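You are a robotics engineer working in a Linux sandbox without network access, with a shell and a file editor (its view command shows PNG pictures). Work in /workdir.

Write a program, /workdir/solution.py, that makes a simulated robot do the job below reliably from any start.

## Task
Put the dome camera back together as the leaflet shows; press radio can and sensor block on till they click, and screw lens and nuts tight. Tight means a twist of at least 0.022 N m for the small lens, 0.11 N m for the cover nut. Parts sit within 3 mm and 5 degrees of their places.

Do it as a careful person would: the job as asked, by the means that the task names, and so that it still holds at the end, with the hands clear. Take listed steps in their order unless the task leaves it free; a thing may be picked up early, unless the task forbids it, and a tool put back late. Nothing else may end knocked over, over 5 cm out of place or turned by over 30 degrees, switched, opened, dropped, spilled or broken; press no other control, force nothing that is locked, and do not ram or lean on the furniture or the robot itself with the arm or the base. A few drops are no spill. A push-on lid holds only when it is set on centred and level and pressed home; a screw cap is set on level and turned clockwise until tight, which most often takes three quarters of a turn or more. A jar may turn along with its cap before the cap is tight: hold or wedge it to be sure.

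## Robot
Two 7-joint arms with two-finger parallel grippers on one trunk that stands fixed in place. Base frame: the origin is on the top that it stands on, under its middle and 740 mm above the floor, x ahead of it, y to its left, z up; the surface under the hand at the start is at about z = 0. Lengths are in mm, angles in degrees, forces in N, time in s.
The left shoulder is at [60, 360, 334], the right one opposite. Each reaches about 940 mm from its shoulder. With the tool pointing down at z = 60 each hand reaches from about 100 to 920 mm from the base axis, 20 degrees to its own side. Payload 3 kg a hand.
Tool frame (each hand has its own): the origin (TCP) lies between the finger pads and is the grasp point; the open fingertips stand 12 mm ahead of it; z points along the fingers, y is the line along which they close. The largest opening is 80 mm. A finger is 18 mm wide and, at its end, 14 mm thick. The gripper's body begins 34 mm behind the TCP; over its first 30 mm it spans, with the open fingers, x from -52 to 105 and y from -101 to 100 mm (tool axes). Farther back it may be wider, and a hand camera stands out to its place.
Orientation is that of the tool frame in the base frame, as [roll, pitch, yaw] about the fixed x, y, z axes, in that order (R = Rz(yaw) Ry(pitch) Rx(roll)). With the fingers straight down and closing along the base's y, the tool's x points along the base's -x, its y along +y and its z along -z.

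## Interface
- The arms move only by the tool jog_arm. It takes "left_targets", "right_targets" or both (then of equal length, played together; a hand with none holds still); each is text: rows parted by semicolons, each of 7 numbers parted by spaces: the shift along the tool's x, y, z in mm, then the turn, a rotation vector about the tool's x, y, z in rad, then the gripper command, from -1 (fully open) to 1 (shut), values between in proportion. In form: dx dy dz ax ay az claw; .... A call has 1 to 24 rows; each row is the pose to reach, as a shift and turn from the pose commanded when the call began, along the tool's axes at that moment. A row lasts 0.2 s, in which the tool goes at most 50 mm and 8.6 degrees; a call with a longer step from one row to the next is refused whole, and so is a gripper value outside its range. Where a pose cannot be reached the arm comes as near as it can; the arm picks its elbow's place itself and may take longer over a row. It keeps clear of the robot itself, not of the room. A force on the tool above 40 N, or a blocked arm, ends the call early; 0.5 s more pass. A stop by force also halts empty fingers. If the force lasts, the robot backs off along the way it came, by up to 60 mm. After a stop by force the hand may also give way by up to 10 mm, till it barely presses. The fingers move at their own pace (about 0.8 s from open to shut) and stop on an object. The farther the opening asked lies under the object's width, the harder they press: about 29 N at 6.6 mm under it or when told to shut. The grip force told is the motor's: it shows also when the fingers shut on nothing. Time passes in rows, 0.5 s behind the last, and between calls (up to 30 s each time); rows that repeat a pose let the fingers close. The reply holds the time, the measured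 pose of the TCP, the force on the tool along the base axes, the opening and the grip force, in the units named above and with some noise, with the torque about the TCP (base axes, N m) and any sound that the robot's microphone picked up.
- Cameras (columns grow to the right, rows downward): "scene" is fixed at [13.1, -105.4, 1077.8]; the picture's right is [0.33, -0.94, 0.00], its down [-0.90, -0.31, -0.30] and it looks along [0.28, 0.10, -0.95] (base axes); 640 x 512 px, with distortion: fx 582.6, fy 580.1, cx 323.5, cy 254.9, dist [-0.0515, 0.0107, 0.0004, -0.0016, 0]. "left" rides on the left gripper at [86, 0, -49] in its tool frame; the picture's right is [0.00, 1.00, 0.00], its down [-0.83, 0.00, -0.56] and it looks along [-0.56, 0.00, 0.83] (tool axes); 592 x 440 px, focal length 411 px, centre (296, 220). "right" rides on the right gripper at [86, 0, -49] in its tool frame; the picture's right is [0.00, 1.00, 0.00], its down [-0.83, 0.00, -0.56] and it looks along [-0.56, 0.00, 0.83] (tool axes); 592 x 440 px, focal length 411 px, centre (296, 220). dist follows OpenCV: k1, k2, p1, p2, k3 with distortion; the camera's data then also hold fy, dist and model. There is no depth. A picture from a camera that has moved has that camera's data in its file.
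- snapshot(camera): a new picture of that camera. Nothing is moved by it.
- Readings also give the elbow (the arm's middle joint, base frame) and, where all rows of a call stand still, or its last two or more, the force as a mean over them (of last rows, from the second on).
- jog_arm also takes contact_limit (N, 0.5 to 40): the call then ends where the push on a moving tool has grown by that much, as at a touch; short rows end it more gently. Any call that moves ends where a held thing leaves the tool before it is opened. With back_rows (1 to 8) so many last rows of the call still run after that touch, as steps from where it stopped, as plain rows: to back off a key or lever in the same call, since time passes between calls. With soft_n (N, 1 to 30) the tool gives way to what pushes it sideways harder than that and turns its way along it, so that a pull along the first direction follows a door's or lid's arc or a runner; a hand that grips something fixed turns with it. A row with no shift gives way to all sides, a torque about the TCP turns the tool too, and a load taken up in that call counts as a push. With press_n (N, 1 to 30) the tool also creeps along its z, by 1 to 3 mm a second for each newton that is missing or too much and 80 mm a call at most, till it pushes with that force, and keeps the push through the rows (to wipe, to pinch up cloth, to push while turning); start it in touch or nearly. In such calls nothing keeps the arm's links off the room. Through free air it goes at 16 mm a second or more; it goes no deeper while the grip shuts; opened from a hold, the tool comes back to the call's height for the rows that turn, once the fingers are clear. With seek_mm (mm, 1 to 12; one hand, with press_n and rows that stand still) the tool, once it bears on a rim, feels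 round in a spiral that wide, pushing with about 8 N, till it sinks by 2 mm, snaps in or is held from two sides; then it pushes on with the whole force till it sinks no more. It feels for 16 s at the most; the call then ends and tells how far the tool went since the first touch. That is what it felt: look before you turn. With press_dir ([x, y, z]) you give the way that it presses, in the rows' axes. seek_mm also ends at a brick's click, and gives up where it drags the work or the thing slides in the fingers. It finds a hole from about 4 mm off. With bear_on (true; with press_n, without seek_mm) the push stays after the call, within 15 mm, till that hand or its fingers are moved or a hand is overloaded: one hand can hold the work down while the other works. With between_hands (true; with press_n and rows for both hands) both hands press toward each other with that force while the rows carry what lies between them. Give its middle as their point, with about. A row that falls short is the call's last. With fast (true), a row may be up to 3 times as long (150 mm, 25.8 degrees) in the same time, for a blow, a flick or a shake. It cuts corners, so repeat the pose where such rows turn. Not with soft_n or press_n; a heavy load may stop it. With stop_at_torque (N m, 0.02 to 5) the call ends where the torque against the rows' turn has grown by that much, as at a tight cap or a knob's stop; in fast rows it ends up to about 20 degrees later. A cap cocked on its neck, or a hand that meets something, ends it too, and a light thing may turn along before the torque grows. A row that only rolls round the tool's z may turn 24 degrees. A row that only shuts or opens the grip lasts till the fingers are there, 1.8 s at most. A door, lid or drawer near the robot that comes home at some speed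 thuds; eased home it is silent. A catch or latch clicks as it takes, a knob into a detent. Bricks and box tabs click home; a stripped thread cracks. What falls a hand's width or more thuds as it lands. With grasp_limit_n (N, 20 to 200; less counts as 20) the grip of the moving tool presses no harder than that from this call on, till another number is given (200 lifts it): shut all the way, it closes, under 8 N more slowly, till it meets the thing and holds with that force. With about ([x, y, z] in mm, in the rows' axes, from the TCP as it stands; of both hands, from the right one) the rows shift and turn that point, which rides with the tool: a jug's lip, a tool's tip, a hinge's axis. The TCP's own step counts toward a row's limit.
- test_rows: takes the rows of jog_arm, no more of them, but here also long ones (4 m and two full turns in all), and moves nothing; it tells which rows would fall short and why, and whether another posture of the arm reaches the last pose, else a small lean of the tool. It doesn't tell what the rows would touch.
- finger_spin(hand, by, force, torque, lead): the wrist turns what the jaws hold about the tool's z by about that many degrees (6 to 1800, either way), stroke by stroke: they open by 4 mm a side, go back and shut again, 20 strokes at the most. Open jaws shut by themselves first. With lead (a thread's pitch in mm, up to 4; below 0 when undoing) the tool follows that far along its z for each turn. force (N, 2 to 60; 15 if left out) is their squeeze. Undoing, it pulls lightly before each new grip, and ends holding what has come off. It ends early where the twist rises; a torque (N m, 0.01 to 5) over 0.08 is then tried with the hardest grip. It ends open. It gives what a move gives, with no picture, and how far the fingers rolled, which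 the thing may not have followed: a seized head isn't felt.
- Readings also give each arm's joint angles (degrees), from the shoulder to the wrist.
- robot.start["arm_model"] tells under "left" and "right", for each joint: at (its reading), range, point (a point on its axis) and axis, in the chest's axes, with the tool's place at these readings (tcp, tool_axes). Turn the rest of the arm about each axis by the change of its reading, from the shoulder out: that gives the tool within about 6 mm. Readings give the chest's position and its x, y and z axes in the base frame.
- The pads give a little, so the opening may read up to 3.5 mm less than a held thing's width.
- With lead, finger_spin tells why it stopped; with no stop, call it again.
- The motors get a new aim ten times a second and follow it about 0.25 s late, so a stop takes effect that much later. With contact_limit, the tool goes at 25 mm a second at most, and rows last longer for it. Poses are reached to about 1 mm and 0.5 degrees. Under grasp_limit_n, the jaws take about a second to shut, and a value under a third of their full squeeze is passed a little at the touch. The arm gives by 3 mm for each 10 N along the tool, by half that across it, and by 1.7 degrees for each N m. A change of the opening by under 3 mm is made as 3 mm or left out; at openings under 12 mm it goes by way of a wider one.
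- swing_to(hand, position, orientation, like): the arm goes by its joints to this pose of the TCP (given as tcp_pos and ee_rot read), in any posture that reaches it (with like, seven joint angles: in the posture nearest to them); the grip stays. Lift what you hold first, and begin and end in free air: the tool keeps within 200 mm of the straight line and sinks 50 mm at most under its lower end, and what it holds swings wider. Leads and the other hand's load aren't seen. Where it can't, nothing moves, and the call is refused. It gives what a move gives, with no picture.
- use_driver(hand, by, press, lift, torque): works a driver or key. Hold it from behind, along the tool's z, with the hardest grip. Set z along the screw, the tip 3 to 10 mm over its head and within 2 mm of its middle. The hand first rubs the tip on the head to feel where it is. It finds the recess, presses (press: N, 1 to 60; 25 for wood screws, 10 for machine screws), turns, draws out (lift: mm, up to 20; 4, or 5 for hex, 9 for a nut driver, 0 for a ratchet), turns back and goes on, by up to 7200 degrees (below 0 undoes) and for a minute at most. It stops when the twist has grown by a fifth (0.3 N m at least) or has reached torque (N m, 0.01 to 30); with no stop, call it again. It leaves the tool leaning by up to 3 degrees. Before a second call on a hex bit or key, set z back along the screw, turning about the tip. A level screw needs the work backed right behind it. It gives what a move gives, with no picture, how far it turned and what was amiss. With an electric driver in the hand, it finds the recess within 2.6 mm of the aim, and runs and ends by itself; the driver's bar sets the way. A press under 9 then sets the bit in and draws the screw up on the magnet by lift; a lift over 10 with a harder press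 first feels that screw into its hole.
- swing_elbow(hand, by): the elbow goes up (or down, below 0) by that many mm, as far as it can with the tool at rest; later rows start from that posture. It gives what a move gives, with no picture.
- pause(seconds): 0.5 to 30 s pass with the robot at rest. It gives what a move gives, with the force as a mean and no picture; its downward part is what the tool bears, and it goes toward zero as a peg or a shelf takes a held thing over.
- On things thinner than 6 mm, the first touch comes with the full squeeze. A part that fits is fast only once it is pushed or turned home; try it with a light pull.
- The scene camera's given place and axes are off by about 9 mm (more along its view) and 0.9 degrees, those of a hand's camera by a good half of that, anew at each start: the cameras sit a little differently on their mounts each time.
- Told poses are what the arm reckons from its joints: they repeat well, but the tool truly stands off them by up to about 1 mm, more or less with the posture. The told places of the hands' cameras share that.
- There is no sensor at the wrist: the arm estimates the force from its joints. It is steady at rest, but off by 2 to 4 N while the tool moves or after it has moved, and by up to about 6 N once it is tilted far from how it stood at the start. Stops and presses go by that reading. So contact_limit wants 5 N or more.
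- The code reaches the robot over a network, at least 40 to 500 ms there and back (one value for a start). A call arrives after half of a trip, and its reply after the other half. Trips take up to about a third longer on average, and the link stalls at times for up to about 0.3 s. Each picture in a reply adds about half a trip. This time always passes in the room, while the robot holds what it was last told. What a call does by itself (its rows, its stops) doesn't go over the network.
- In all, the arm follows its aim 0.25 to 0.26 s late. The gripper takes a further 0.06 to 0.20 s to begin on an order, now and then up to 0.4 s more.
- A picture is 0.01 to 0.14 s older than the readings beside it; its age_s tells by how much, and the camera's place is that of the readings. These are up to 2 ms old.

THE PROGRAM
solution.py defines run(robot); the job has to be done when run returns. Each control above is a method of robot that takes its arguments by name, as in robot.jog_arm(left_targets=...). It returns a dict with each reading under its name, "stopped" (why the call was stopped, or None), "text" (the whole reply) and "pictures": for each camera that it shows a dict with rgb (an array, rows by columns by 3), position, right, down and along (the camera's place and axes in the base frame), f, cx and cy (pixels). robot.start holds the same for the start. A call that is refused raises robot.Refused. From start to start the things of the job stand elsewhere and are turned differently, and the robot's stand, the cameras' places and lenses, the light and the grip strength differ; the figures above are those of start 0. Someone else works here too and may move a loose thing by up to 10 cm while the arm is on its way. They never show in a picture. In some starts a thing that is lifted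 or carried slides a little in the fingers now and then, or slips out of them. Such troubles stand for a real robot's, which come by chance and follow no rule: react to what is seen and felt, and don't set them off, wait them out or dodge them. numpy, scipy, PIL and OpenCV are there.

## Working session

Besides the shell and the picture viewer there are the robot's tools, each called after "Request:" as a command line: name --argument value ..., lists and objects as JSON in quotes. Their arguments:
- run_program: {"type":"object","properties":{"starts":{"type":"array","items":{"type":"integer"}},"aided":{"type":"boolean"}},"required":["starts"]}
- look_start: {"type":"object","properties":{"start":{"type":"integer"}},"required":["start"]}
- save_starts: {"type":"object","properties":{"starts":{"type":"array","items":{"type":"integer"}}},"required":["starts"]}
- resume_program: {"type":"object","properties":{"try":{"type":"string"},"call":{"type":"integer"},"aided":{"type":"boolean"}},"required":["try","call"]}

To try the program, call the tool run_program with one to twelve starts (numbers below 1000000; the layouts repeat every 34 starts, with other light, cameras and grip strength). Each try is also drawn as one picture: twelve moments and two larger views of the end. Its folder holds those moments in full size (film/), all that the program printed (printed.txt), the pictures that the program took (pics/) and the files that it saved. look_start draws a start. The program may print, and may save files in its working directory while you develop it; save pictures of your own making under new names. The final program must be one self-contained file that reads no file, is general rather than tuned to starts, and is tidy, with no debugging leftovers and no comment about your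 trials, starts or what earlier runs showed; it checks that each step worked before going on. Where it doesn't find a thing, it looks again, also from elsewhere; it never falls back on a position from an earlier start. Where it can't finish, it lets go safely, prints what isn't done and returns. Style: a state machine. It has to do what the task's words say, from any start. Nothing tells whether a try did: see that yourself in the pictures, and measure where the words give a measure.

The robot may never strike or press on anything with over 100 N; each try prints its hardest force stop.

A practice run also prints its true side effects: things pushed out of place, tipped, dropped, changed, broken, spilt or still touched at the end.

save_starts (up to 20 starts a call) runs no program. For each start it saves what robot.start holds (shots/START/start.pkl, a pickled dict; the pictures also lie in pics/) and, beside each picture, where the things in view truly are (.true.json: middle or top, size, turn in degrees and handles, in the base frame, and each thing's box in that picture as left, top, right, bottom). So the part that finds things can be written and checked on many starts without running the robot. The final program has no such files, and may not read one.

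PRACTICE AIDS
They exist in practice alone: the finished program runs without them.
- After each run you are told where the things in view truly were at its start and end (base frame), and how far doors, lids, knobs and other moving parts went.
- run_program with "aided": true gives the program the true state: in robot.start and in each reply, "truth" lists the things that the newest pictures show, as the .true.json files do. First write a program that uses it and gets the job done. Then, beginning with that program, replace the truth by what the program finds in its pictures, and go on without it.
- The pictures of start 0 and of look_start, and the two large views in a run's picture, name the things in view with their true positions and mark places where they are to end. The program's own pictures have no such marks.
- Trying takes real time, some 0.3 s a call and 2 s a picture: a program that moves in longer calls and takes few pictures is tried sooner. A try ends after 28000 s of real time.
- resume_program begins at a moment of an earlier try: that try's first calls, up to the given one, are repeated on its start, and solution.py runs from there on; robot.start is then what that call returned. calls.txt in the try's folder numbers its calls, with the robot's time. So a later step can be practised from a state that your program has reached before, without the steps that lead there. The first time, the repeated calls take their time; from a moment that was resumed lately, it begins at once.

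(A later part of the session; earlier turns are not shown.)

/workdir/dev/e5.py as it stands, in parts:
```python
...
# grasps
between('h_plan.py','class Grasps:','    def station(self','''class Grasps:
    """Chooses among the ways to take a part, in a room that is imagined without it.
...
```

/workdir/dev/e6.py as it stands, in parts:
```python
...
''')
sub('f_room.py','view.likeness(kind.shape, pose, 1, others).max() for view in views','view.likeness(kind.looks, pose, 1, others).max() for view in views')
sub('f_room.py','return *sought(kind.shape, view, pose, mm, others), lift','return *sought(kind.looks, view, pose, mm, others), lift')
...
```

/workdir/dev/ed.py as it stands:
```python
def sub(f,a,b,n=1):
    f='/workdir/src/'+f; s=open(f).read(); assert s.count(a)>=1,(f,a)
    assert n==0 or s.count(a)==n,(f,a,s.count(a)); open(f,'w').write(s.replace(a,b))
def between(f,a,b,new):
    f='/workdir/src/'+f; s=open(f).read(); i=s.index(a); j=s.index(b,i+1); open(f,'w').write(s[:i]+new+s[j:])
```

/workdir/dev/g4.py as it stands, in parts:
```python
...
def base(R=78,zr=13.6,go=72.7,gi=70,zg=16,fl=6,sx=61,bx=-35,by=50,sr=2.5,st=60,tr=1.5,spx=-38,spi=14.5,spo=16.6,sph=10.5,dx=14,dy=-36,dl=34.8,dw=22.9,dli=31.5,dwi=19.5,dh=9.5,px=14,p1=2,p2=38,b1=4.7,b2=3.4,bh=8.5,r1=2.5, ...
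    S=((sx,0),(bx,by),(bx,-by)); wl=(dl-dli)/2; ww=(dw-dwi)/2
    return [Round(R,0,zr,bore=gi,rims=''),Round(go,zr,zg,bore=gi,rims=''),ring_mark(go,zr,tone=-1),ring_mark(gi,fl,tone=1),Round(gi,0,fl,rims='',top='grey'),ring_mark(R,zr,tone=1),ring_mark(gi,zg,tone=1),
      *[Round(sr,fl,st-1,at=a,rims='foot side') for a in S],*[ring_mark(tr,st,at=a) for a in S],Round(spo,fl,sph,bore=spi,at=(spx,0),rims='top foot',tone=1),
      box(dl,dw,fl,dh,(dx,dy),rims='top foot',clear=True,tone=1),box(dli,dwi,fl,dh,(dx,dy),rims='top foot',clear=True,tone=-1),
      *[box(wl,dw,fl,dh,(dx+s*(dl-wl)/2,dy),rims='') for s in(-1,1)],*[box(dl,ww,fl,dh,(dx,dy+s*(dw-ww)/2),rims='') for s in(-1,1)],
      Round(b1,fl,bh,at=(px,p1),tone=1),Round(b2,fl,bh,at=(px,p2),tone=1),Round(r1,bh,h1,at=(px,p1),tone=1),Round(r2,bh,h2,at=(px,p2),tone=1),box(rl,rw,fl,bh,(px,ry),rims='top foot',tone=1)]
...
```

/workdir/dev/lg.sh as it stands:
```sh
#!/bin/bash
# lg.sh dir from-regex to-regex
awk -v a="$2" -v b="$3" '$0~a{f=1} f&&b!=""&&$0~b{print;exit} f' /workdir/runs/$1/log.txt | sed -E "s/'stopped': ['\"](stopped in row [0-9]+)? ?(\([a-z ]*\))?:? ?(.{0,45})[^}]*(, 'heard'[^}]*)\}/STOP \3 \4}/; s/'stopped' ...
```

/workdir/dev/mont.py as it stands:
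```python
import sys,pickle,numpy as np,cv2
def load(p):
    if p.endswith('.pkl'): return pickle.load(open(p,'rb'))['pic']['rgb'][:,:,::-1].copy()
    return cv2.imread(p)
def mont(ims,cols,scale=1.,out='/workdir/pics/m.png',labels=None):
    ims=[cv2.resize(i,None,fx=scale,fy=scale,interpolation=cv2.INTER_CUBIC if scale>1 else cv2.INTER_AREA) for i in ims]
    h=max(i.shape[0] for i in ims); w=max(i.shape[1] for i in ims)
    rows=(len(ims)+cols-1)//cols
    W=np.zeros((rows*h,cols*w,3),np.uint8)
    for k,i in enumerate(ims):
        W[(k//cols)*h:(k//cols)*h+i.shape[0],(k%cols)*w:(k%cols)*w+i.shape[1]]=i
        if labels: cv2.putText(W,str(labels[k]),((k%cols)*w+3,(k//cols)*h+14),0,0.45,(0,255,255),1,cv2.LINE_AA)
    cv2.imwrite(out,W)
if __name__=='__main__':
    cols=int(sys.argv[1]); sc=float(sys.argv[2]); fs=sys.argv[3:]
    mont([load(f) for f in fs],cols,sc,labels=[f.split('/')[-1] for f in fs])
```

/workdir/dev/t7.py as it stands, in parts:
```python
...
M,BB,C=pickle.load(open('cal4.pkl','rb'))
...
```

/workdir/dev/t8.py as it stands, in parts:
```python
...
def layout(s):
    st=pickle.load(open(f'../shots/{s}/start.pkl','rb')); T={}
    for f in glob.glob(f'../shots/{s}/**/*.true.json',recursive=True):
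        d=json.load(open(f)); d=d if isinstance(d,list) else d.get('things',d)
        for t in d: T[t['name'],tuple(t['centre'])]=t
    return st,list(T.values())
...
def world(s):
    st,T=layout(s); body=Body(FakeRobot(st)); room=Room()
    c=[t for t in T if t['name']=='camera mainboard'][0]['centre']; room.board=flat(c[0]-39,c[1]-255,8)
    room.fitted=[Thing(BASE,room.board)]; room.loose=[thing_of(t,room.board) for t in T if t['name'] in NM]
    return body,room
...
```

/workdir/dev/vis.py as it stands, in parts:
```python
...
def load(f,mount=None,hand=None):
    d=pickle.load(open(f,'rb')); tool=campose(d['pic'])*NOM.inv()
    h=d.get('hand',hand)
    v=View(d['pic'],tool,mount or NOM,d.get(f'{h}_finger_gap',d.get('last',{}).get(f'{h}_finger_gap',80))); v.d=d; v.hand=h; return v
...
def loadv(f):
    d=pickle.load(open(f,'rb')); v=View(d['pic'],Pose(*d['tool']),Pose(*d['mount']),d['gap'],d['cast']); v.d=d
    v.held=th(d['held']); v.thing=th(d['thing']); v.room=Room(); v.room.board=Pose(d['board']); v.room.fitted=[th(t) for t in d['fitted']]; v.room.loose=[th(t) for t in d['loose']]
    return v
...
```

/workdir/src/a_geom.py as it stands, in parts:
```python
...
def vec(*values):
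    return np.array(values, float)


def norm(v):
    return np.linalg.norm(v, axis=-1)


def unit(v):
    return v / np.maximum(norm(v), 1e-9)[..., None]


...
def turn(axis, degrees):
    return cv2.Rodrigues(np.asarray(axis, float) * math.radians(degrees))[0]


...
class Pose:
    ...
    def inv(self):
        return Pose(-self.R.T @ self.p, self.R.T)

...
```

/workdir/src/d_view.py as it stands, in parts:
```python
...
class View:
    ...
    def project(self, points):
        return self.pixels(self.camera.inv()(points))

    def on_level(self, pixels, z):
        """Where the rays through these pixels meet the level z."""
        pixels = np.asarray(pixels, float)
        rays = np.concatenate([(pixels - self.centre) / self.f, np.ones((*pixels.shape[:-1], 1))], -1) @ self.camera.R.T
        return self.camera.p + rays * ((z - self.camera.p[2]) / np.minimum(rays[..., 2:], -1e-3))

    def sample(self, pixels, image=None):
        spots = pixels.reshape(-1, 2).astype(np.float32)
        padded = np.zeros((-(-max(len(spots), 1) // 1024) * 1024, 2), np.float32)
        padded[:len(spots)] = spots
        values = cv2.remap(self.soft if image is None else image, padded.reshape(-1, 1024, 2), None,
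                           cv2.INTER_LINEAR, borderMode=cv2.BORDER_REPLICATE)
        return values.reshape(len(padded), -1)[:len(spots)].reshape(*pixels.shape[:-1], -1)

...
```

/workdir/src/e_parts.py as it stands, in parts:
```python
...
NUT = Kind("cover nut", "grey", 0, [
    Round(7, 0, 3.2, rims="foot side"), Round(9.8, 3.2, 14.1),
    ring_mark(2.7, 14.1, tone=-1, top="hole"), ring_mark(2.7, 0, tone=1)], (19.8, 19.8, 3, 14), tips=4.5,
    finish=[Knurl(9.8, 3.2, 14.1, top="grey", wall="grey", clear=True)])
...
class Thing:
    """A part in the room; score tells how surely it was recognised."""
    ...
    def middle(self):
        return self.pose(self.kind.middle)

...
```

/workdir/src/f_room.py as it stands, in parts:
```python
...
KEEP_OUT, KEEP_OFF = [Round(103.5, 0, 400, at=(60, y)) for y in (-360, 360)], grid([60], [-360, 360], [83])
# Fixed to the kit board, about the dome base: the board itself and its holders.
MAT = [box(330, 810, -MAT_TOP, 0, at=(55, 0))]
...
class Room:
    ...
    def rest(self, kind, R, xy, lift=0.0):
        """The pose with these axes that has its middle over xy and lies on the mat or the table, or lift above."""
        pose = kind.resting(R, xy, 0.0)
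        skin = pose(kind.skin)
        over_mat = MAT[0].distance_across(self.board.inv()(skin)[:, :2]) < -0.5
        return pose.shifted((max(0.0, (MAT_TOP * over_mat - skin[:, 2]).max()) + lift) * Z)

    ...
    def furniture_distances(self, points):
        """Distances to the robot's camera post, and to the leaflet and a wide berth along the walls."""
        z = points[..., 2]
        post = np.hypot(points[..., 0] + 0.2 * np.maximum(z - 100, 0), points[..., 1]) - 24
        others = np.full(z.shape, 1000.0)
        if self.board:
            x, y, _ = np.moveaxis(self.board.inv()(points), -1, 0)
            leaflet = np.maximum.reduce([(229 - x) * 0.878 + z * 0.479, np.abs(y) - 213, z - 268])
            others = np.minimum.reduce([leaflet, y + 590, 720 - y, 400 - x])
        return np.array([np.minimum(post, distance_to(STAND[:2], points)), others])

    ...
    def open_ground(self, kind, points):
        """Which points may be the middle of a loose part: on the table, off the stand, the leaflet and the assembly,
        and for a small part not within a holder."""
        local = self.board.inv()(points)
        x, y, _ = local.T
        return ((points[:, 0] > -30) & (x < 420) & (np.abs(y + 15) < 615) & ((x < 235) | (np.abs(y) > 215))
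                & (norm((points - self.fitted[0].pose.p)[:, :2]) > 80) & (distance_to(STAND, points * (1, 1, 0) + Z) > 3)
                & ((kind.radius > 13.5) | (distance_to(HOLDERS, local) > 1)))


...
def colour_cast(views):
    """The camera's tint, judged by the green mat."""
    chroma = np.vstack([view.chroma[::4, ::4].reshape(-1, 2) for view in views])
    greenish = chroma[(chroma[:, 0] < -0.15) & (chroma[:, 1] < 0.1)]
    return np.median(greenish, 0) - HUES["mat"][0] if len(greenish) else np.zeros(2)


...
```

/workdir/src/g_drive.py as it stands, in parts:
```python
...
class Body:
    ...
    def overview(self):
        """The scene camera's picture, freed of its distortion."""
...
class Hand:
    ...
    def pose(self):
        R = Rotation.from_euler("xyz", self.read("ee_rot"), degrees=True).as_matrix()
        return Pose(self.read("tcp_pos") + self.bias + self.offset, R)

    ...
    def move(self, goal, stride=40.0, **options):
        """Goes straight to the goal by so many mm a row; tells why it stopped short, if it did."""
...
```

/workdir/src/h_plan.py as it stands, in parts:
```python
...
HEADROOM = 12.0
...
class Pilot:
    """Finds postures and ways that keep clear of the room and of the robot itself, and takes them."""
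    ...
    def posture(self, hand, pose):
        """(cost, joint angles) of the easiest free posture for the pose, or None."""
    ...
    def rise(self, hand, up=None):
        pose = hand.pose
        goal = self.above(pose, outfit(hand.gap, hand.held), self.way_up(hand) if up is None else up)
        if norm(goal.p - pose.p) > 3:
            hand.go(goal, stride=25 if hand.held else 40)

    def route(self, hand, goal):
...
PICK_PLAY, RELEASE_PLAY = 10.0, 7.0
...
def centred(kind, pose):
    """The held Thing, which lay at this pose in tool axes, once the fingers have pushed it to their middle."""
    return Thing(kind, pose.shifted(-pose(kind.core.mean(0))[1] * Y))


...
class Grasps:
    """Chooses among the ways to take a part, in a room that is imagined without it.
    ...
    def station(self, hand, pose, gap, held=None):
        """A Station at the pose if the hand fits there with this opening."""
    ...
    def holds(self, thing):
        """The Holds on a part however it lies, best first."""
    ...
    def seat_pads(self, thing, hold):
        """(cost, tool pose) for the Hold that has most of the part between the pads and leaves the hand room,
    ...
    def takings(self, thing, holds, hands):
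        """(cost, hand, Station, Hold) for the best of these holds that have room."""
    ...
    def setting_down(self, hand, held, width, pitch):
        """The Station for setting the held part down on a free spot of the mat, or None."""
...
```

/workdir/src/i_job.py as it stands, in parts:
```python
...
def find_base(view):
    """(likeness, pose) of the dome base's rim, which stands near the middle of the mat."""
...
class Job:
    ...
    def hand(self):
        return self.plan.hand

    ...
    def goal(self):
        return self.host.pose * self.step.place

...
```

```bash
cd /workdir/dev; cat > t70.py <<'E'
from vis import *
ims=[]
for f in ('039_start64/v114','039_start64/v222','039_start121/v161','039_start121/v162'):
    v=loadv(f'/workdir/runs/{f}.pkl'); ims.append(np.ascontiguousarray(v.image[:,:,::-1]).astype(np.uint8))
cv2.imwrite('/workdir/pics/m.png',np.vstack([np.hstack(ims[:2]),np.hstack(ims[2:])]))
E
python3 t70.py; cat ../src/e_parts.py | sed -n 1,176p | grep -n -A12 "^NUT"; cat t66.py; head -c 1500 t8.py
```

```text
117:NUT = Kind("cover nut", "grey", 0, [
118-    Round(7, 0, 3.2, rims="foot side"), Round(9.8, 3.2, 14.1),
119-    ring_mark(2.7, 14.1, tone=-1, top="hole"), ring_mark(2.7, 0, tone=1)], (19.8, 19.8, 3, 14), tips=4.5,
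120-    finish=[Knurl(9.8, 3.2, 14.1, top="grey", wall="grey", clear=True)])
121-
122-# What shows of the studs once the cover is on.
123-STUD_ENDS = [piece for at in STUDS for piece in (Round(2.5, 34.2, 45.2, at=at, rims="side"), ring_mark(1.5, 46.2, at=at))]
124-
125-
126-class Thing:
127-    """A part in the room; score tells how surely it was recognised."""
128-
129-    def __init__(self, kind, pose, score=1.0):
from t8 import *
def cov(th,p):
    l=p.pick.pose.inv()(th.pose(th.kind.core)); return np.mean((np.abs(l[:,0])<8)&(np.abs(l[:,2]-1)<10.5))
if __name__=='__main__':
  for s in map(int,sys.argv[1:]):
    try: body,room=world(s)
    except IndexError: print(s,'no mainboard'); continue
    P=Pilot(body,room); o=''; t0=time.time()
    for step in STEPS:
        host=[t for t in room.fitted if t.kind is step.host][0]; goal=host.pose*step.place
        th=[t for t in room.loose if t.kind is step.kind]
        if th:
            if th[0].pose.tilt>1 or th[0].middle[0]<230 or step.kind is COVER:
              p=Grasps(P,room.imagined([th[0]]),goal,[]).plan(th[0],body.hands,180)
              if not p: o+=f' [{step.kind.name} NONE {th[0].middle.round()} t{th[0].pose.tilt:.0f}]'
              elif p.direct: o+=' '+p.hand.name[0]+'%.0f'%p.cost
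              else: o+=f' ({step.kind.name[:5]} {p.hand.name[0]} t{th[0].pose.tilt:.0f} c{p.cost:.0f} w{p.width:.0f} cov{cov(th[0],p):.2f})'
            room.loose.remove(th[0])
        room.fitted.append(Thing(step.kind,goal))
    print(s,round(time.time()-t0),o,flush=True)
from vis import *
import json,os
from t7 import NM
class FakeRobot:
    Refused=Exception
    def __init__(s,st): s.start=st
def layout(s):
    st=pickle.load(open(f'../shots/{s}/start.pkl','rb')); T={}
    for f in glob.glob(f'../shots/{s}/**/*.true.json',recursive=True):
        d=json.load(open(f)); d=d if isinstance(d,list) else d.get('things',d)
        for t in d: T[t['name'],tuple(t['centre'])]=t
    return st,list(T.values())
def thing_of(t,board):
    K=NM[t['name']]; yaw=t['yaw']+{POWER:180,COVER:90,DESICCANT:90}.get(K,0)
    if K is MAINBOARD: yaw=-90
    c=np.array(t['centre']); R=turn(Z,yaw)
    if t['tilt']:
        l=board.inv()(c); out=-X if l[0]<-80 and abs(l[1])<390 else (Y*np.sign(l[1]) if abs(l[1])>380 else X)
        R=turn(np.cross(Z,out),t['tilt'])@R
    th=Thing(K,K.resting(R,c,t['foot_top_z'][0]+(3 if K is POWER and t['tilt'] else 0)))
    if t['tilt']>80: th=Thing(K,K.resting(R,c,0 if c[2]<K.height/2+6 and board.inv()(c)[0]<-110 else 8))
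    if K is MAINBOARD: th.pose=th.pose.shifted(vec(0,9,0))
    return th
def world(s):
    st,T=layout(s); body=Body(FakeRobot(st)); room=Room()
    c=[t for t in T if t['name']=='camera mainboard'][0]['centre']; room.board=flat(c[0]-39,c[1]-255,8)
    room.fitted=[Thing(BASE,room.board)]; room.loose=[thing_of(t,room.board) for t in T if t['name'] in NM]
    return body,room
if __name__=='__main__':
  for s in map(int,sys.argv[1:]):
    try: body,room=world(s)
    except IndexError: print(s,'no mainboard'); continue
```

View /workdir/pics/m.png

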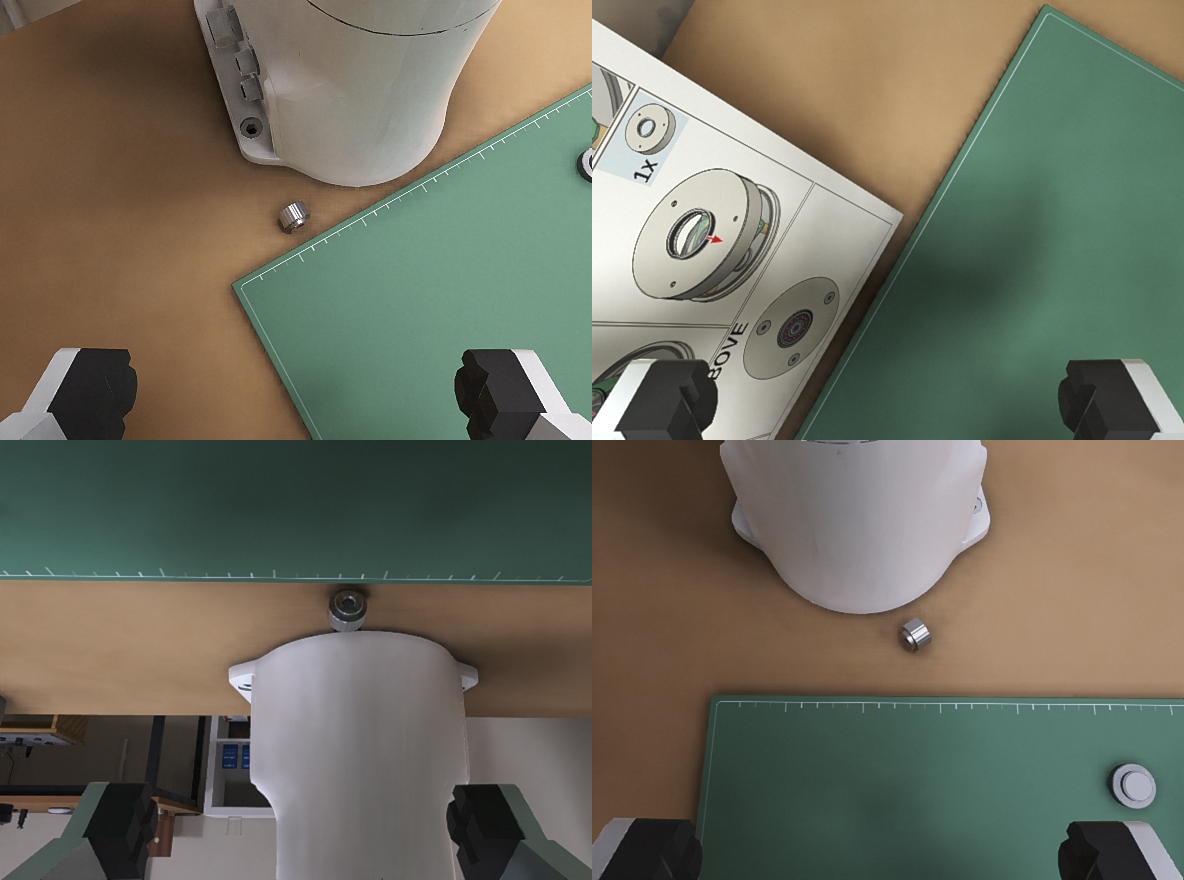

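```bash
cd /workdir/dev; cat > t71.py <<'E'
from t8 import *
for s in sorted(int(d) for d in os.listdir('../shots')):
    st,T=layout(s); L=[t for t in T if 'leaflet' in t['name']]; M=[t for t in T if t['name']=='camera mainboard']
    if L and M: print(s,np.array(L[0]['centre'])-np.array(M[0]['centre'])+(39,255,0),L[0]['yaw'],L[0].get('size'),L[0].get('tilt'))
E
python3 t71.py; W=260 FULL=1 bash lg.sh 039_start64 "Setback in inspect brass|SETBACK the right hand was stopped: out of reach" "CARRY" | head -90
```

```text
16 [325.   0. 113.] -90.0 [420.0, 193.0, 265.0] 0
  SETBACK the right hand was stopped: out of reach
RECOVER [brass spacer] real 975
CHOOSE [brass spacer] real 975
INSPECT [brass spacer] real 975
   via [ 27. -16.  45. 118.  28.  47.  78.] from [ 40. -60.  22.  99.  58.  48.  61.] to [ 20.  40.  60. 139.   0.  19.  88.]
  #343 641.9 swing r  p[182.2 213.7 483.4] r[151.4, -10.0, 164.2] F[-0.8, 3.2, -0.9] T[-0.18, -0.1, 0.05] g80.1/0.0 
  #344 643.5 swing r  p[180.9 203.  235.4] r[169.1, -17.9, 162.2] F[0.3, 2.1, 1.2] T[-0.07, 0.01, 0.15] g80.1/0.1 
  #345 645.1 swing r  p[ 48.3 146.4  92.8] r[180.0, -33.9, 164.8] F[0.8, 0.9, -1.5] T[-0.06, 0.07, 0.03] g80.1/0.0 
  PIC v056
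  identify brass spacer 1 [  5.9  157.48  -0.  ] y-10.0 t0.0 0.97
  recognised True brass spacer [  5.9  157.48  -0.  ] y-10.0 t0.0 0.97
  plan ('left', True, 226, 12.7, 177, ([  5.9 , 157.48,  24.5 ]), ([ 0.,  0., -1.]), 22, ([ 214.87, -155.61,   38.5 ]), ([ 0.,  0., -1.]))
APPROACH [brass spacer] real 1005
  #348 670.7 swing r  p[ 277.  -210.   839.1] r[179.8, 35.0, -145.0] F[-3.0, 2.1, -1.8] T[-0.02, -0.35, -0.18] g80.1/0.1 
   via [ 119.  -13.  -86.  150. -129.  -12.  100.] from [ 34. -40.   0.  85.   1. 100.  -0.] to [ 156.    7.  -59.  160. -159.  -17.  113.]
  #349 675.0 swing l  p[556.3 225.8 700. ] r[173.9, 46.2, 172.0] F[-0.6, 0.1, 2.7] T[0.27, 0.26, 0.02] g79.8/0.1 
  #350 676.9 swing l  p[576.4  58.6 456.4] r[161.0, 55.5, 141.4] F[0.1, 0.6, 2.1] T[0.32, 0.28, 0.15] g79.8/0.0 
  #351 678.8 swing l  p[298.   45.4 191.3] r[-171.9, 31.2, 120.8] F[-0.7, 0.1, 2.0] T[0.27, 0.0, 0.06] g79.8/0.0 
  #352 680.9 swing l  p[  6.  157.4  92.2] r[179.9, 0.0, 34.9] F[-0.8, 0.4, 3.0] T[-0.02, 0.01, 0.09] g79.8/0.1 
  PIC v057
  recognised True brass spacer [  4.71 157.5    0.  ] y-10.0 t0.0 0.64
  plan ('left', True, 230, 12.7, 162, ([  4.71, 157.5 ,  24.5 ]), ([ 0.,  0., -1.]), 35, ([ 214.87, -155.61,   38.5 ]), ([ 0.,  0., -1.]))
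PICK [brass spacer] real 1049
  #355 698.6 jog_a l  p[  5.1 157.2  92.5] r[180.0, 0.0, 35.0] F[-1.5, 0.4, 3.3] T[-0.05, -0.05, 0.06] g22.9/0.0 
  #356 699.9 jog_a l  p[  4.1 157.3  49.7] r[179.9, -0.2, 34.9] F[-0.5, -1.3, 2.9] T[0.06, 0.22, 0.06] g22.9/0.1 
  #357 701.3 jog_a l {cl: 6.0} p[  5.1 157.7  30.9] r[-179.8, 0.0, 35.3] F[-0.8, 1.5, 4.1] T[0.05, 0.24, 0.03] g22.9/0.0 
  #358 702.7 jog_a l {cl: 6.0} p[  4.2 157.7  24.6] r[179.9, 0.2, 35.0] F[-0.7, -0.6, 3.1] T[0.06, 0.19, 0.06] g22.9/0.1 
  #360 704.8 jog_a l {'grasp_limit_n': 200} p[  4.1 157.7  24.7] r[179.9, 0.2, 35.0] F[-0.8, -0.6, 3.3] T[0.06, 0.17, 0.07] g11.4/28.1 
  #361 706.8 jog_a l  p[  5.4 157.7  34.7] r[180.0, 0.2, 35.0] F[0.2, -1.1, 1.1] T[0.15, 0.15, 0.09] g11.4/28.0 
  #362 708.2 jog_a l  p[  5.5 157.6  99.3] r[180.0, 0.1, 35.0] F[-1.3, -0.3, 1.0] T[0.05, 0.09, 0.04] g11.4/27.7 {'left hand out of reach, approached as far as the arm can': 'row 3 (row 3: joint 1, 5, 7 at its end (1 is at the shoulder); short by 7.0 mm and 0.
  SETBACK the left hand was stopped: out of reach
RECOVER [brass spacer] real 1072
  #363 709.0 jog_a l  p[  5.3 157.1 100.5] r[180.0, 0.2, 34.9] F[-1.0, -0.5, 2.2] T[0.1, 0.14, 0.03] g11.4/28.2 {'left hand out of reach, approached as far as the arm can': 'row 1 (row 1: joint 1, 5, 7 at its end (1 is at the shoulder); short by 7.0 mm and 0.0
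  SETBACK the left hand was stopped: out of reach
RECOVER [brass spacer] real 1074
  #364 709.8 jog_a l  p[  5.6 156.5 101.1] r[180.0, 0.3, 34.9] F[-1.6, -0.3, 1.8] T[0.03, 0.15, -0.03] g11.4/28.2 {'left hand out of reach, approached as far as the arm can': 'row 1 (row 1: joint 1, 5, 7 at its end (1 is at the shoulder); short by 6.0 mm and 0
  SETBACK the left hand was stopped: out of reach
RECOVER [brass spacer] real 1076
  #365 710.8 jog_a l  p[  4.4 155.4 101.9] r[-179.6, 0.0, 34.8] F[-0.3, 0.3, 2.1] T[-0.09, 0.25, -0.05] g11.4/28.2 {'left hand out of reach, approached as far as the arm can': 'row 1 (row 1: joint 1, 5, 7 at its end (1 is at the shoulder); short by 5.0 mm and 
  SETBACK the left hand was stopped: out of reach
RECOVER [brass spacer] real 1077
  #366 711.6 jog_a l  p[  4.6 155.9 102.8] r[-179.6, 0.0, 34.9] F[-0.8, 0.5, 1.4] T[-0.1, 0.11, -0.06] g11.4/27.9 {'left hand out of reach, approached as far as the arm can': 'row 1 (row 1: joint 1, 5, 7 at its end (1 is at the shoulder); short by 4.0 mm and 0
  SETBACK the left hand was stopped: out of reach
RECOVER [brass spacer] real 1079
  #367 712.5 jog_a l  p[  4.5 154.6 103.7] r[-179.6, 0.0, 34.9] F[-0.9, -1.7, 1.5] T[0.18, -0.01, -0.11] g11.4/28.1 {'left hand out of reach, approached as far as the arm can': 'row 1 (row 1: joint 1, 5, 7 at its end (1 is at the shoulder); short by 3.0 mm and
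  SETBACK the left hand was stopped: out of reach
RECOVER [brass spacer] real 1080
  #368 713.4 jog_a l  p[  3.7 153.7 104.5] r[-178.9, 0.1, 34.9] F[-0.6, -0.4, 0.6] T[0.05, 0.03, 0.03] g11.4/28.2 
CARRY [brass spacer] real 1082
```

```bash
cd /workdir/dev; cat ../src/g_drive.py; sed -n 318,352p ../src/i_job.py; cat > t72.py <<'E'
from vis import *
v=loadv('/workdir/runs/039_start64/v222.pkl'); print(v.room.board.p)
for px in ((311,215),(210,440)): print(v.on_level(np.array(px,float),0)-v.room.board.p)
for f in ('v219','v220','v221'):
    pass
E
python3 t72.py; grep -n "leaflet" ../runs/0*/printed.txt | head; grep -h -o "leaflet middle[^;]*" -r ../runs/*/*.txt | sort | uniq -c | head
```

```text
# ---------------------------------------------------------------- driving the robot

FULL_GAP, EMPTY_GAP = 80.0, 5.0
MOST_ROWS, MOST_ROLL = 24, 23.0
GAZE = unit(vec(-0.5624, 0, 0.8269))
GIVEN_MOUNT = Pose((86, 0, -49), np.c_[Y, np.cross(GAZE, Y), GAZE])


class Setback(Exception):
    """A step did not go as planned."""


class Refusal(Setback):
    """A move cannot be made."""


def camera_pose(picture):
    axes = np.c_[picture["right"], picture["down"], picture["along"]]
    return Pose(picture["position"], Rotation.from_matrix(axes).as_matrix())


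def aimed_at(target, distance, R):
    """The tool pose with these axes whose camera looks at the target from that distance."""
    return Pose(target - R @ (distance * GAZE + GIVEN_MOUNT.p), R)


def rolling(start, end, start_z=0.0, end_z=0.0):
    """Steps that roll the tool from one angle to another, and move it along its z meanwhile."""
    count = max(1, math.ceil(abs(end - start) / MOST_ROLL))
    return [flat(0, 0, z, angle) for z, angle in np.linspace((start_z, start), (end_z, end), count + 1)[1:]]


class Body:
    """The robot with its newest readings and the sounds that it has heard."""

    def __init__(self, robot):
        self.robot, self.reading, self.heard = robot, robot.start, ""
        chest = Pose(self.reading["chest position"], np.array(self.reading["chest axes"]).T)
        self.hands = [Hand(self, name, Arm(self.reading["arm_model"][name], chest)) for name in HANDS]

    def other(self, hand):
        return self.hands[hand is self.hands[0]]

    def call(self, control, **arguments):
        """Runs a control and tells why it was stopped, if it was."""
        try:
            self.reading = getattr(self.robot, control)(**arguments)
        except self.robot.Refused as refusal:
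            raise Refusal(str(refusal)) from None
        self.heard += str(self.reading.get("heard") or "")
        return self.reading["stopped"]

    def picture(self, camera):
        return self.robot.snapshot(camera=camera)["pictures"][camera]

    def overview(self):
        """The scene camera's picture, freed of its distortion."""
        picture = self.picture("scene")
        given, ideal = (np.array([[picture["f"], 0, picture["cx"]], [0, fy, picture["cy"]], [0, 0, 1]])
                        for fy in (picture.get("fy", picture["f"]), picture["f"]))
        rgb = cv2.undistort(picture["rgb"], given, np.array(picture.get("dist", np.zeros(5)), float), None, ideal)
        return View({**picture, "rgb": rgb}, camera_pose(picture), Pose(), FULL_GAP)


class Hand:
    """One arm with its gripper and camera. held is the part in the fingers, posed in tool axes.

    offset shifts the places told with this hand's pictures into the frame that both hands share.
    """

    def __init__(self, body, name, arm):
        self.body, self.name, self.arm = body, name, arm
        self.mount, self.cast, self.offset = GIVEN_MOUNT, np.zeros(2), np.zeros(3)
        self.opening, self.held = FULL_GAP, None
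        self.biases, self.bias = [], np.zeros(3)

    def read(self, key):
        return np.array(self.body.reading[f"{self.name}_{key}"], float)

    @property
    def pose(self):
        R = Rotation.from_euler("xyz", self.read("ee_rot"), degrees=True).as_matrix()
        return Pose(self.read("tcp_pos") + self.bias + self.offset, R)

    @property
    def q(self):
        return self.read("joint angles")

    @property
    def gap(self):
        return float(self.read("finger_gap"))

    @property
    def pinching(self):
        return self.read("gripper_force") > 0.3

    def jog(self, steps, openings=None, **options):
        """Goes through the steps, each a Pose in the tool's present axes, with an opening for each or the present one."""
        openings = openings or [self.opening] * len(steps)
        self.opening = openings[-1]
        rows = "; ".join(" ".join(f"{value:.4f}" for value in (*step.p, *rotvec(step.R), 1 - 2 * opening / FULL_GAP))
                         for step, opening in zip(steps, openings))
        return self.body.call("jog_arm", **{f"{self.name}_targets": rows}, **options)

    def move(self, goal, stride=40.0, **options):
        """Goes straight to the goal by so many mm a row; tells why it stopped short, if it did."""
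        change = self.pose.inv() * goal
        spin = rotvec(change.R)
        count = max(1, math.ceil(max(norm(change.p) / stride, math.degrees(norm(spin)) / 8)))
        steps = [Pose(share * change.p, cv2.Rodrigues(share * spin)[0]) for share in np.arange(count + 1) / count]
        for first in range(0, count, MOST_ROWS):
            stopped = self.jog([steps[first].inv() * step for step in steps[first + 1:first + 1 + MOST_ROWS]], **options)
            if stopped:
                return stopped
        return "out of reach" if any("out of reach" in key for key in self.body.reading) else None

    def go(self, goal, stride=40.0, **options):
        stopped = self.move(goal, stride, **options)
        if stopped:
            raise Setback(f"the {self.name} hand was stopped: {stopped}")

    def grip(self, opening, **options):
        self.jog([Pose()], [float(np.clip(opening, 0, FULL_GAP))], **options)

    def pinch(self, width):
        """Closes on a soft part just far enough to feel it; tells whether it does."""
        for squeeze in np.arange(1.3, 3.4, 0.3):
            self.grip(width + 4)
            self.grip(width - squeeze, grasp_limit_n=200)
            if self.read("gripper_force") > 0.6 and abs(self.gap - self.opening) < 0.8:
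                return True
        return False

    def settle(self):
        self.body.call("pause", seconds=0.5)

    def roll_left(self):
        """Degrees of clockwise roll that bring the wrist to the middle of its range."""
        return self.arm.side * (self.arm.range[6].mean() - self.q[6])

    def roll(self, degrees, **options):
        return self.jog(rolling(0, degrees), **options)

    def stroke(self, back, forth, opening, sink, **options):
        """Opens the fingers, rolls back, shuts them and rolls forth clockwise, which sinks the tool by so many mm."""
        away = [Pose(), *rolling(0, -back, 0, -sink)]
        home = [away[-1], *rolling(-back, forth - back, -sink, 0)]
        return self.jog(away + home, [opening] * len(away) + [0] * len(home), **options)

    def wiggle(self, radius, twist):
        """Spirals out to the radius and back to the middle under a light push, twisting by so many degrees meanwhile."""
        spiral = [flat(*(radius * min(1, 0.3 + row / 14) * turn(Z, 55 * row) @ X)[:2], 1.6, twist * math.sin(0.55 * row))
                  for row in range(20)]
        self.jog([flat(0, 0, 1.6), *spiral, flat(0, 0, 1.6)])

    def swing(self, q):
        pose = self.arm.pose(q)
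        stopped = self.body.call("swing_to", hand=self.name, position=pose.p.tolist(), like=np.asarray(q).tolist(),
                                 orientation=Rotation.from_matrix(pose.R).as_euler("xyz", degrees=True).tolist())
        if stopped:
            raise Setback(f"the {self.name} arm was stopped: {stopped}")

    def look(self):
        self.settle()
        picture = self.body.picture(self.name)
        tool = camera_pose(picture) * GIVEN_MOUNT.inv()
        self.biases.append(tool.p - self.read("tcp_pos"))
        self.bias = np.median(self.biases, 0)
        return View(picture, tool.shifted(self.offset), self.mount, self.gap, self.cast)

    def unblock(self):
        """Turns to a neighbour that keeps the hand from the part, if there is one."""
        thing = self.thing
        near = [other for other in self.room.loose if other is not thing and norm(other.middle - thing.middle) < 140]
        for other in sorted(near, key=lambda other: norm(other.middle - thing.middle)):
            if self.attempt.setbacks < MOST_SETBACKS - 2 and self.fetching_cost(thing, gone=other) < np.inf:
                self.attempt.setbacks += 1
                self.thing = other
                return self.inspect
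        if self.attempt.setbacks % 3 == 2:
            self.doubt()
        else:
            thing.score = min(thing.score, CONVINCING)
        raise Setback(f"no grasp fits the {thing.kind.name}")

    def preview(self):
        """Sights the assembly with the hand still empty, before a part that will hide it."""
        self.pilot.travel(self.hand, self.plan.put.q)
        self.attempt.sighted = self.sight(self.hand.look(), self.host) or self.attempt.sighted
        return self.approach if self.attempt.sighted else self.relocate

    def approach(self):
        """Looks once more from right above the grasp."""
        self.failed.append(self.plan.pick.pose)
        self.pilot.travel(self.hand, self.plan.pick.q)
        self.failed.pop()
        self.views, expected = [self.views[0], self.hand.look()], self.thing.middle
        things = refined(self.thing.kind, self.views, self.thing.pose, self.room, self.around())
        thing = max(things, key=lambda thing: credit(thing, self.room))
        if thing.pose.tilt < 0.1:
            thing = slid(thing.kind, self.views[-1:], thing.pose, self.around())
        if not self.recognised(rated(thing.kind, self.views[-1:], thing.pose, self.around()), 0.8 * CONVINCING):
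            return self.search
        feasible = self.planned([self.hand]) or self.planned(self.body.hands) or norm(self.thing.middle - expected) < 4
[ 251.22 -106.07    8.  ]
[ 231.17 -229.62   -8.  ]
[216.34 -59.08  -8.  ]
```

```bash
cd /workdir/dev; cat > t73.py <<'E'
import cv2,numpy as np,glob
fs=sorted(glob.glob('/workdir/runs/039_start64/film/*.png'))
ims=[cv2.imread(f) for f in fs]; print(ims[0].shape)
sel=[0,1,3,6,9,10,11,2]
o=[cv2.putText(ims[i][0:220,150:560].copy(),fs[i].split('/')[-1],(5,210),0,0.6,(0,0,255),2) for i in sel]
for im in o: im[:,52::50]=(0,255,255)
cv2.imwrite('/workdir/pics/m.png',np.vstack([np.hstack(o[i:i+2]) for i in range(0,8,2)]))
E
python3 t73.py
```

```text
(400, 640, 3)
```

View /workdir/pics/m.png

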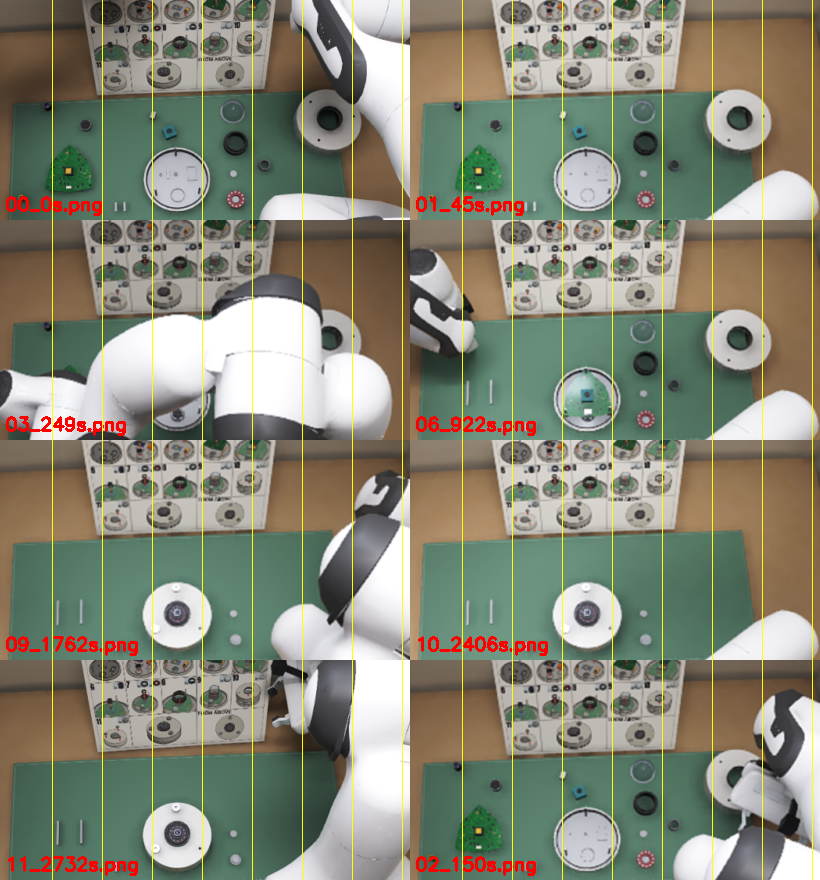

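```bash
cd /workdir/dev; ls ../runs/039_start64/pics | head -3; cat > t74.py <<'E'
from vis import *
import json,os,re
from PIL import Image
seen=set()
for d in sorted(glob.glob('/workdir/runs/0[23][0-9]_start*'),reverse=True):
    s=int(d.split('start')[1])%34
    fs=sorted(glob.glob(d+'/pics/*scene.png'))
    fs=[f for f in fs if not os.path.basename(f).startswith('000')]
    if s in seen or not fs or not os.path.exists(d+'/v015.pkl'): continue
    try: board=loadv(d+'/v015.pkl').room.board
    except Exception as e: continue
    seen.add(s)
    j=json.load(open(fs[0].replace('.png','.json'))); j['rgb']=np.array(Image.open(fs[0]).convert('RGB'))
    class B(Body):
        def __init__(s): pass
        def picture(s,c): return j
    v=B().overview(); v.cast=colour_cast([v]); l,p=find_base(v)
    # a line on the leaflet's face 25 mm up
    ys=np.arange(-300,300,1.0); out=[]
    for z in (8,):
        pts=p.p*(1,1,0)+np.c_[np.full(len(ys),229+z*0.545+12),ys,np.full(len(ys),z+22)]
        c=v.sample(v.project(pts),v.image.astype(np.float32)); b=c[:,2]/c[:,0]
        w=np.flatnonzero(cv2.blur(np.float32(b>0.78)[None],(7,1))[0]>0.6)
        out.append((ys[w[0]],ys[w[-1]]) if len(w) else None)
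    print(s,d[-12:],board.p.round(),out)
E
python3 t74.py
```

```text
000_left.json
000_left.png
000_right.json
33 /039_start67 [300.  45.   8.] [(np.float64(-209.0), np.float64(212.0))]
32 /039_start66 [ 300. -155.    8.] [(np.float64(-213.0), np.float64(203.0))]
30 /039_start64 [ 251. -106.    8.] [(np.float64(-233.0), np.float64(191.0))]
29 /039_start63 [300.  -6.   8.] [(np.float64(-208.0), np.float64(207.0))]
27 /039_start61 [301. -56.   8.] [(np.float64(-210.0), np.float64(214.0))]
25 /039_start59 [ 300. -156.    8.] [(np.float64(-210.0), np.float64(208.0))]
22 /039_start56 [301. -54.   8.] [(np.float64(-211.0), np.float64(209.0))]
19 039_start121 [300. -55.   8.] [(np.float64(-208.0), np.float64(214.0))]
18 /038_start86 [300.  -4.   8.] [(np.float64(-223.0), np.float64(195.0))]
21 /035_start55 [301.  45.   8.] [(np.float64(-218.0), np.float64(214.0))]
20 /035_start54 [301. -55.   8.] [(np.float64(-212.0), np.float64(212.0))]
16 /035_start50 [299. -56.   8.] [(np.float64(-211.0), np.float64(212.0))]
15 /035_start49 [299. -55.   8.] [(np.float64(-234.0), np.float64(189.0))]
14 /035_start48 [ 300. -106.    8.] [(np.float64(-209.0), np.float64(211.0))]
12 /035_start46 [250.  -6.   8.] [(np.float64(-214.0), np.float64(210.0))]
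13 /032_start47 [301. -56.   8.] [(np.float64(-300.0), np.float64(213.0))]
10 /032_start44 [301.  45.   8.] [(np.float64(-213.0), np.float64(212.0))]
8 /032_start42 [300.  44.   8.] [(np.float64(-213.0), np.float64(208.0))]
7 /032_start41 [301. -55.   8.] [(np.float64(-188.0), np.float64(236.0))]
3 /032_start37 [299.  46.   8.] [(np.float64(-212.0), np.float64(210.0))]
1 /032_start35 [ 300. -155.    8.] [(np.float64(-191.0), np.float64(231.0))]
6 s/028_start6 [ 300. -104.    8.] [(np.float64(-210.0), np.float64(210.0))]
5 s/028_start5 [300. -54.   8.] [(np.float64(-214.0), np.float64(213.0))]
28 /028_start28 [301. -56.   8.] [(np.float64(-213.0), np.float64(212.0))]
26 /028_start26 [ 296. -133.    8.] [(np.float64(-209.0), np.float64(212.0))]
11 /028_start11 [300.  -4.   8.] [(np.float64(-214.0), np.float64(203.0))]
0 s/028_start0 [300.  44.   8.] [(np.float64(-217.0), np.float64(207.0))]
31 /025_start31 [300. -55.   8.] [(np.float64(-214.0), np.float64(212.0))]
24 /025_start24 [250.  -7.   8.] [(np.float64(-300.0), np.float64(206.0))]
2 s/025_start2 [300. -55.   8.] [(np.float64(-208.0), np.float64(218.0))]
17 /025_start17 [ 250. -106.    8.] [(np.float64(-235.0), np.float64(184.0))]
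23 /024_start23 [300. -56.   8.] [(np.float64(-185.0), np.float64(237.0))]
9 s/021_start9 [300. -56.   8.] [(np.float64(-215.0), np.float64(209.0))]
4 s/020_start4 [299. -55.   8.] [(np.float64(-211.0), np.float64(215.0))]
```

```bash
cd /workdir/dev; cat > /tmp/e.py <<'E'
from ed import *
sub('f_room.py','np.abs(y) - 213, z - 268','np.abs(y) - LEAFLET_REACH, z - 268')
sub('f_room.py','(np.abs(y) > 215))','(np.abs(y) > LEAFLET_REACH))')
sub('f_room.py','''# Fixed to the kit board,''','''# The leaflet stands behind the kit board, at most this far to either side of the dome base.
LEAFLET_REACH = 245.0
# Fixed to the kit board,''')
sub('h_plan.py','''        if norm(goal.p - pose.p) > 3:
            hand.go(goal, stride=25 if hand.held else 40)
''','''        if norm(goal.p - pose.p) > 3:
            hand.go(goal, stride=25 if hand.held else 40, short=HEADROOM - 3)
''')
sub('g_drive.py','''        return "out of reach" if any("out of reach" in key for key in self.body.reading) else None

    def go(self, goal, stride=40.0, **options):
        stopped = self.move(goal, stride, **options)
        if stopped:
''','''        return OUT_OF_REACH if any(OUT_OF_REACH in key for key in self.body.reading) else None

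    def go(self, goal, stride=40.0, short=0.0):
        """Like move, but it is a Setback to be stopped, or to stay more than short mm from a goal out of reach."""
        stopped = self.move(goal, stride)
        if stopped and (stopped != OUT_OF_REACH or norm(goal.p - self.pose.p) > short):
''')
sub('g_drive.py','''GAZE = unit(''','''OUT_OF_REACH = "out of reach"
GAZE = unit(''')
E
PYTHONPATH=. python3 /tmp/e.py; grep -n "\.go(" ../src/*.py | grep -v -E "stride=[0-9a-z .]+\)|go\([a-z_.]+\)" ; cat > t75.py <<'E'
from t66 import *
v=loadv('/workdir/runs/039_start64/v114.pkl'); room=v.room; room.loose=[]
body,_=world(19); P=Pilot(body,room)
th=Thing(NUT,room.rest(NUT,turn(Z,-114.7)@turn(X,90),vec(131,-446.5,0)))
print(th.pose.R[:,2],th.middle)
G=Grasps(P,room,None,[])
H=G.holds(th); print(len(H)); n=0
for h in H:
    s=G.seat_pads(th,h)
    if s:
        n+=1; print(round(h.cost),h.pitch,round(h.aside),round(h.width),round(s[0]),s[1].p.round(),h.R[:,1].round(2),[(P.posture(hand,s[1]) or [None])[0] for hand in body.hands],[bool(G.station(hand,s[1],h.width+PICK_PLAY)) for hand in body.hands])
E
python3 t75.py | head -70; grep -n "def yaw" -A8 ../src/a_geom.py; grep -n "def pointing_down" -A6 ../src/a_geom.py
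```

```text
../src/h_plan.py:95:            hand.go(goal, stride=25 if hand.held else 40, short=HEADROOM - 3)
../src/h_plan.py:130:                hand.go(hand.arm.pose(end))
../src/i_job.py:473:            hand.go(hand.pose.shifted(miss * (0.5, 0.5, 1)))
[-0.91  0.42  0.  ] [ 131.  -446.5    9.8]
1917
383 54 0 26 648 [ 136. -453.   24.] [0.7  0.71 0.  ] [None, np.float64(361.1486742686062)] [False, True]
428 54 0 29 648 [ 136. -453.   24.] [0.7  0.71 0.  ] [None, np.float64(361.14867426859894)] [False, True]
428 54 0 29 648 [ 136. -453.   24.] [0.7  0.71 0.  ] [None, np.float64(361.14867426859894)] [False, True]
555 51 24 70 598 [ 155. -445.   24.] [0.94 0.34 0.  ] [None, np.float64(342.41656701110986)] [False, False]
555 51 -24 70 698 [ 121. -470.   25.] [0.64 0.77 0.  ] [None, np.float64(386.15223760193214)] [False, True]
556 51 -25 70 530 [ 124. -471.   24.] [0.5  0.87 0.  ] [None, np.float64(311.93649248938755)] [False, True]
74:    def yaw(self):
75-        return math.degrees(math.atan2(self.R[1, 0] - self.R[0, 1], self.R[0, 0] + self.R[1, 1]))
76-
77-    @property
78-    def tilt(self):
79-        return math.degrees(math.acos(np.clip(self.R[2, 2], -1, 1)))
80-
81-
82-def flat(x, y, z, yaw=0.0):
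86:def pointing_down(yaw=0.0, pitch=0.0):
87-    """Tool axes with the fingers down; the hand's camera faces along yaw, and pitch lifts it."""
88-    return turn(Z, yaw) @ turn(Y, pitch) @ np.diag([-1.0, 1.0, -1.0])
89-
90-
91-def grid(xs, ys, zs):
92-    return np.stack(np.meshgrid(xs, ys, zs, indexing="ij"), -1).reshape(-1, 3).astype(float)
```

```bash
cd /workdir/dev; cat > t76.py <<'E'
from t66 import *
v=loadv('/workdir/runs/039_start64/v114.pkl'); room=v.room; print([(t.kind.name,t.middle.round()) for t in room.loose]); room.loose=[]
body,_=world(19); P=Pilot(body,room)
for xy,yaw in (((131,-446.5),-114.7),((130.88,-446.47),-114.7),((131.2,-446.6),-90),((131,-446.6),-70)):
  th=Thing(NUT,room.rest(NUT,turn(Z,yaw)@turn(X,90),vec(*xy,0)))
  G=Grasps(P,room,None,[])
  for c,hand,pick,h in G.takings(th,G.holds(th),body.hands):
    print(yaw,round(c),hand.name,h.pitch,h.setting,round(h.aside),round(h.width),pick.pose.p.round(),pick.up,bool(G.setting_down(hand,centred(NUT,pick.pose.inv()*th.pose),h.width,h.setting)))
print(ps(v.thing.pose), v.thing.pose.R[:,2])
v=loadv('/workdir/runs/039_start64/v115.pkl'); print(ps(v.thing.pose), v.thing.pose.R[:,2])
th=v.thing
for c,hand,pick,h in G.takings(th,G.holds(th),body.hands):
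    print(yaw,round(c),hand.name,h.pitch,h.setting,round(h.aside),round(h.width),pick.pose.p.round(),pick.up,bool(G.setting_down(hand,centred(NUT,pick.pose.inv()*th.pose),h.width,h.setting)))
E
python3 t76.py; grep -n "core" ../src/e_parts.py
```

```text
[('cover nut', array([ 123., -446.,   10.]))]
-114.7 1411 right 51 51 -25 70 [ 124. -471.   24.] [ 0.67 -0.39  0.63] True
-114.7 1421 right 54 54 0 26 [ 136. -453.   24.] [ 0.36 -0.36  0.86] True
-114.7 1466 right 54 54 0 29 [ 136. -453.   24.] [ 0.36 -0.36  0.86] True
-114.7 1466 right 54 54 0 29 [ 136. -453.   24.] [ 0.36 -0.36  0.86] True
-114.7 1647 right 51 51 -24 70 [ 121. -470.   25.] [ 0.37 -0.31  0.87] True
-114.7 1414 right 51 51 -25 70 [ 124. -471.   24.] [ 0.67 -0.39  0.63] True
-114.7 1424 right 54 54 0 26 [ 136. -452.   24.] [ 0.36 -0.36  0.86] True
-114.7 1469 right 54 54 0 29 [ 136. -452.   24.] [ 0.36 -0.36  0.86] True
-114.7 1469 right 54 54 0 29 [ 136. -452.   24.] [ 0.36 -0.36  0.86] True
-114.7 1650 right 51 51 -24 70 [ 121. -470.   25.] [ 0.37 -0.31  0.87] True
-90 1422 right 51 51 -24 70 [ 125. -471.   24.] [ 0.67 -0.39  0.63] True
-90 1523 right 51 51 -24 70 [ 120. -470.   24.] [ 0.37 -0.31  0.87] True
-70 1475 right 51 51 -24 70 [ 124. -472.   24.] [ 0.67 -0.39  0.63] True
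-70 1560 right 51 51 -24 70 [ 120. -471.   24.] [ 0.37 -0.31  0.87] True
[ 130.23 -445.93    9.8 ] y-91.8 t90.0 [-1.    0.03  0.  ]
[ 130.88 -446.47    9.75] y-114.7 t90.0 [-1.    0.01 -0.  ]
32:    def core(self):
127:    """A part in the room; score tells how surely it was recognised."""
129:    def __init__(self, kind, pose, score=1.0):
130:        self.kind, self.pose, self.score = kind, pose, score
143:            return Thing(self.kind, self.pose * Pose(2 * self.kind.middle, turn(X, 180)), self.score)
```

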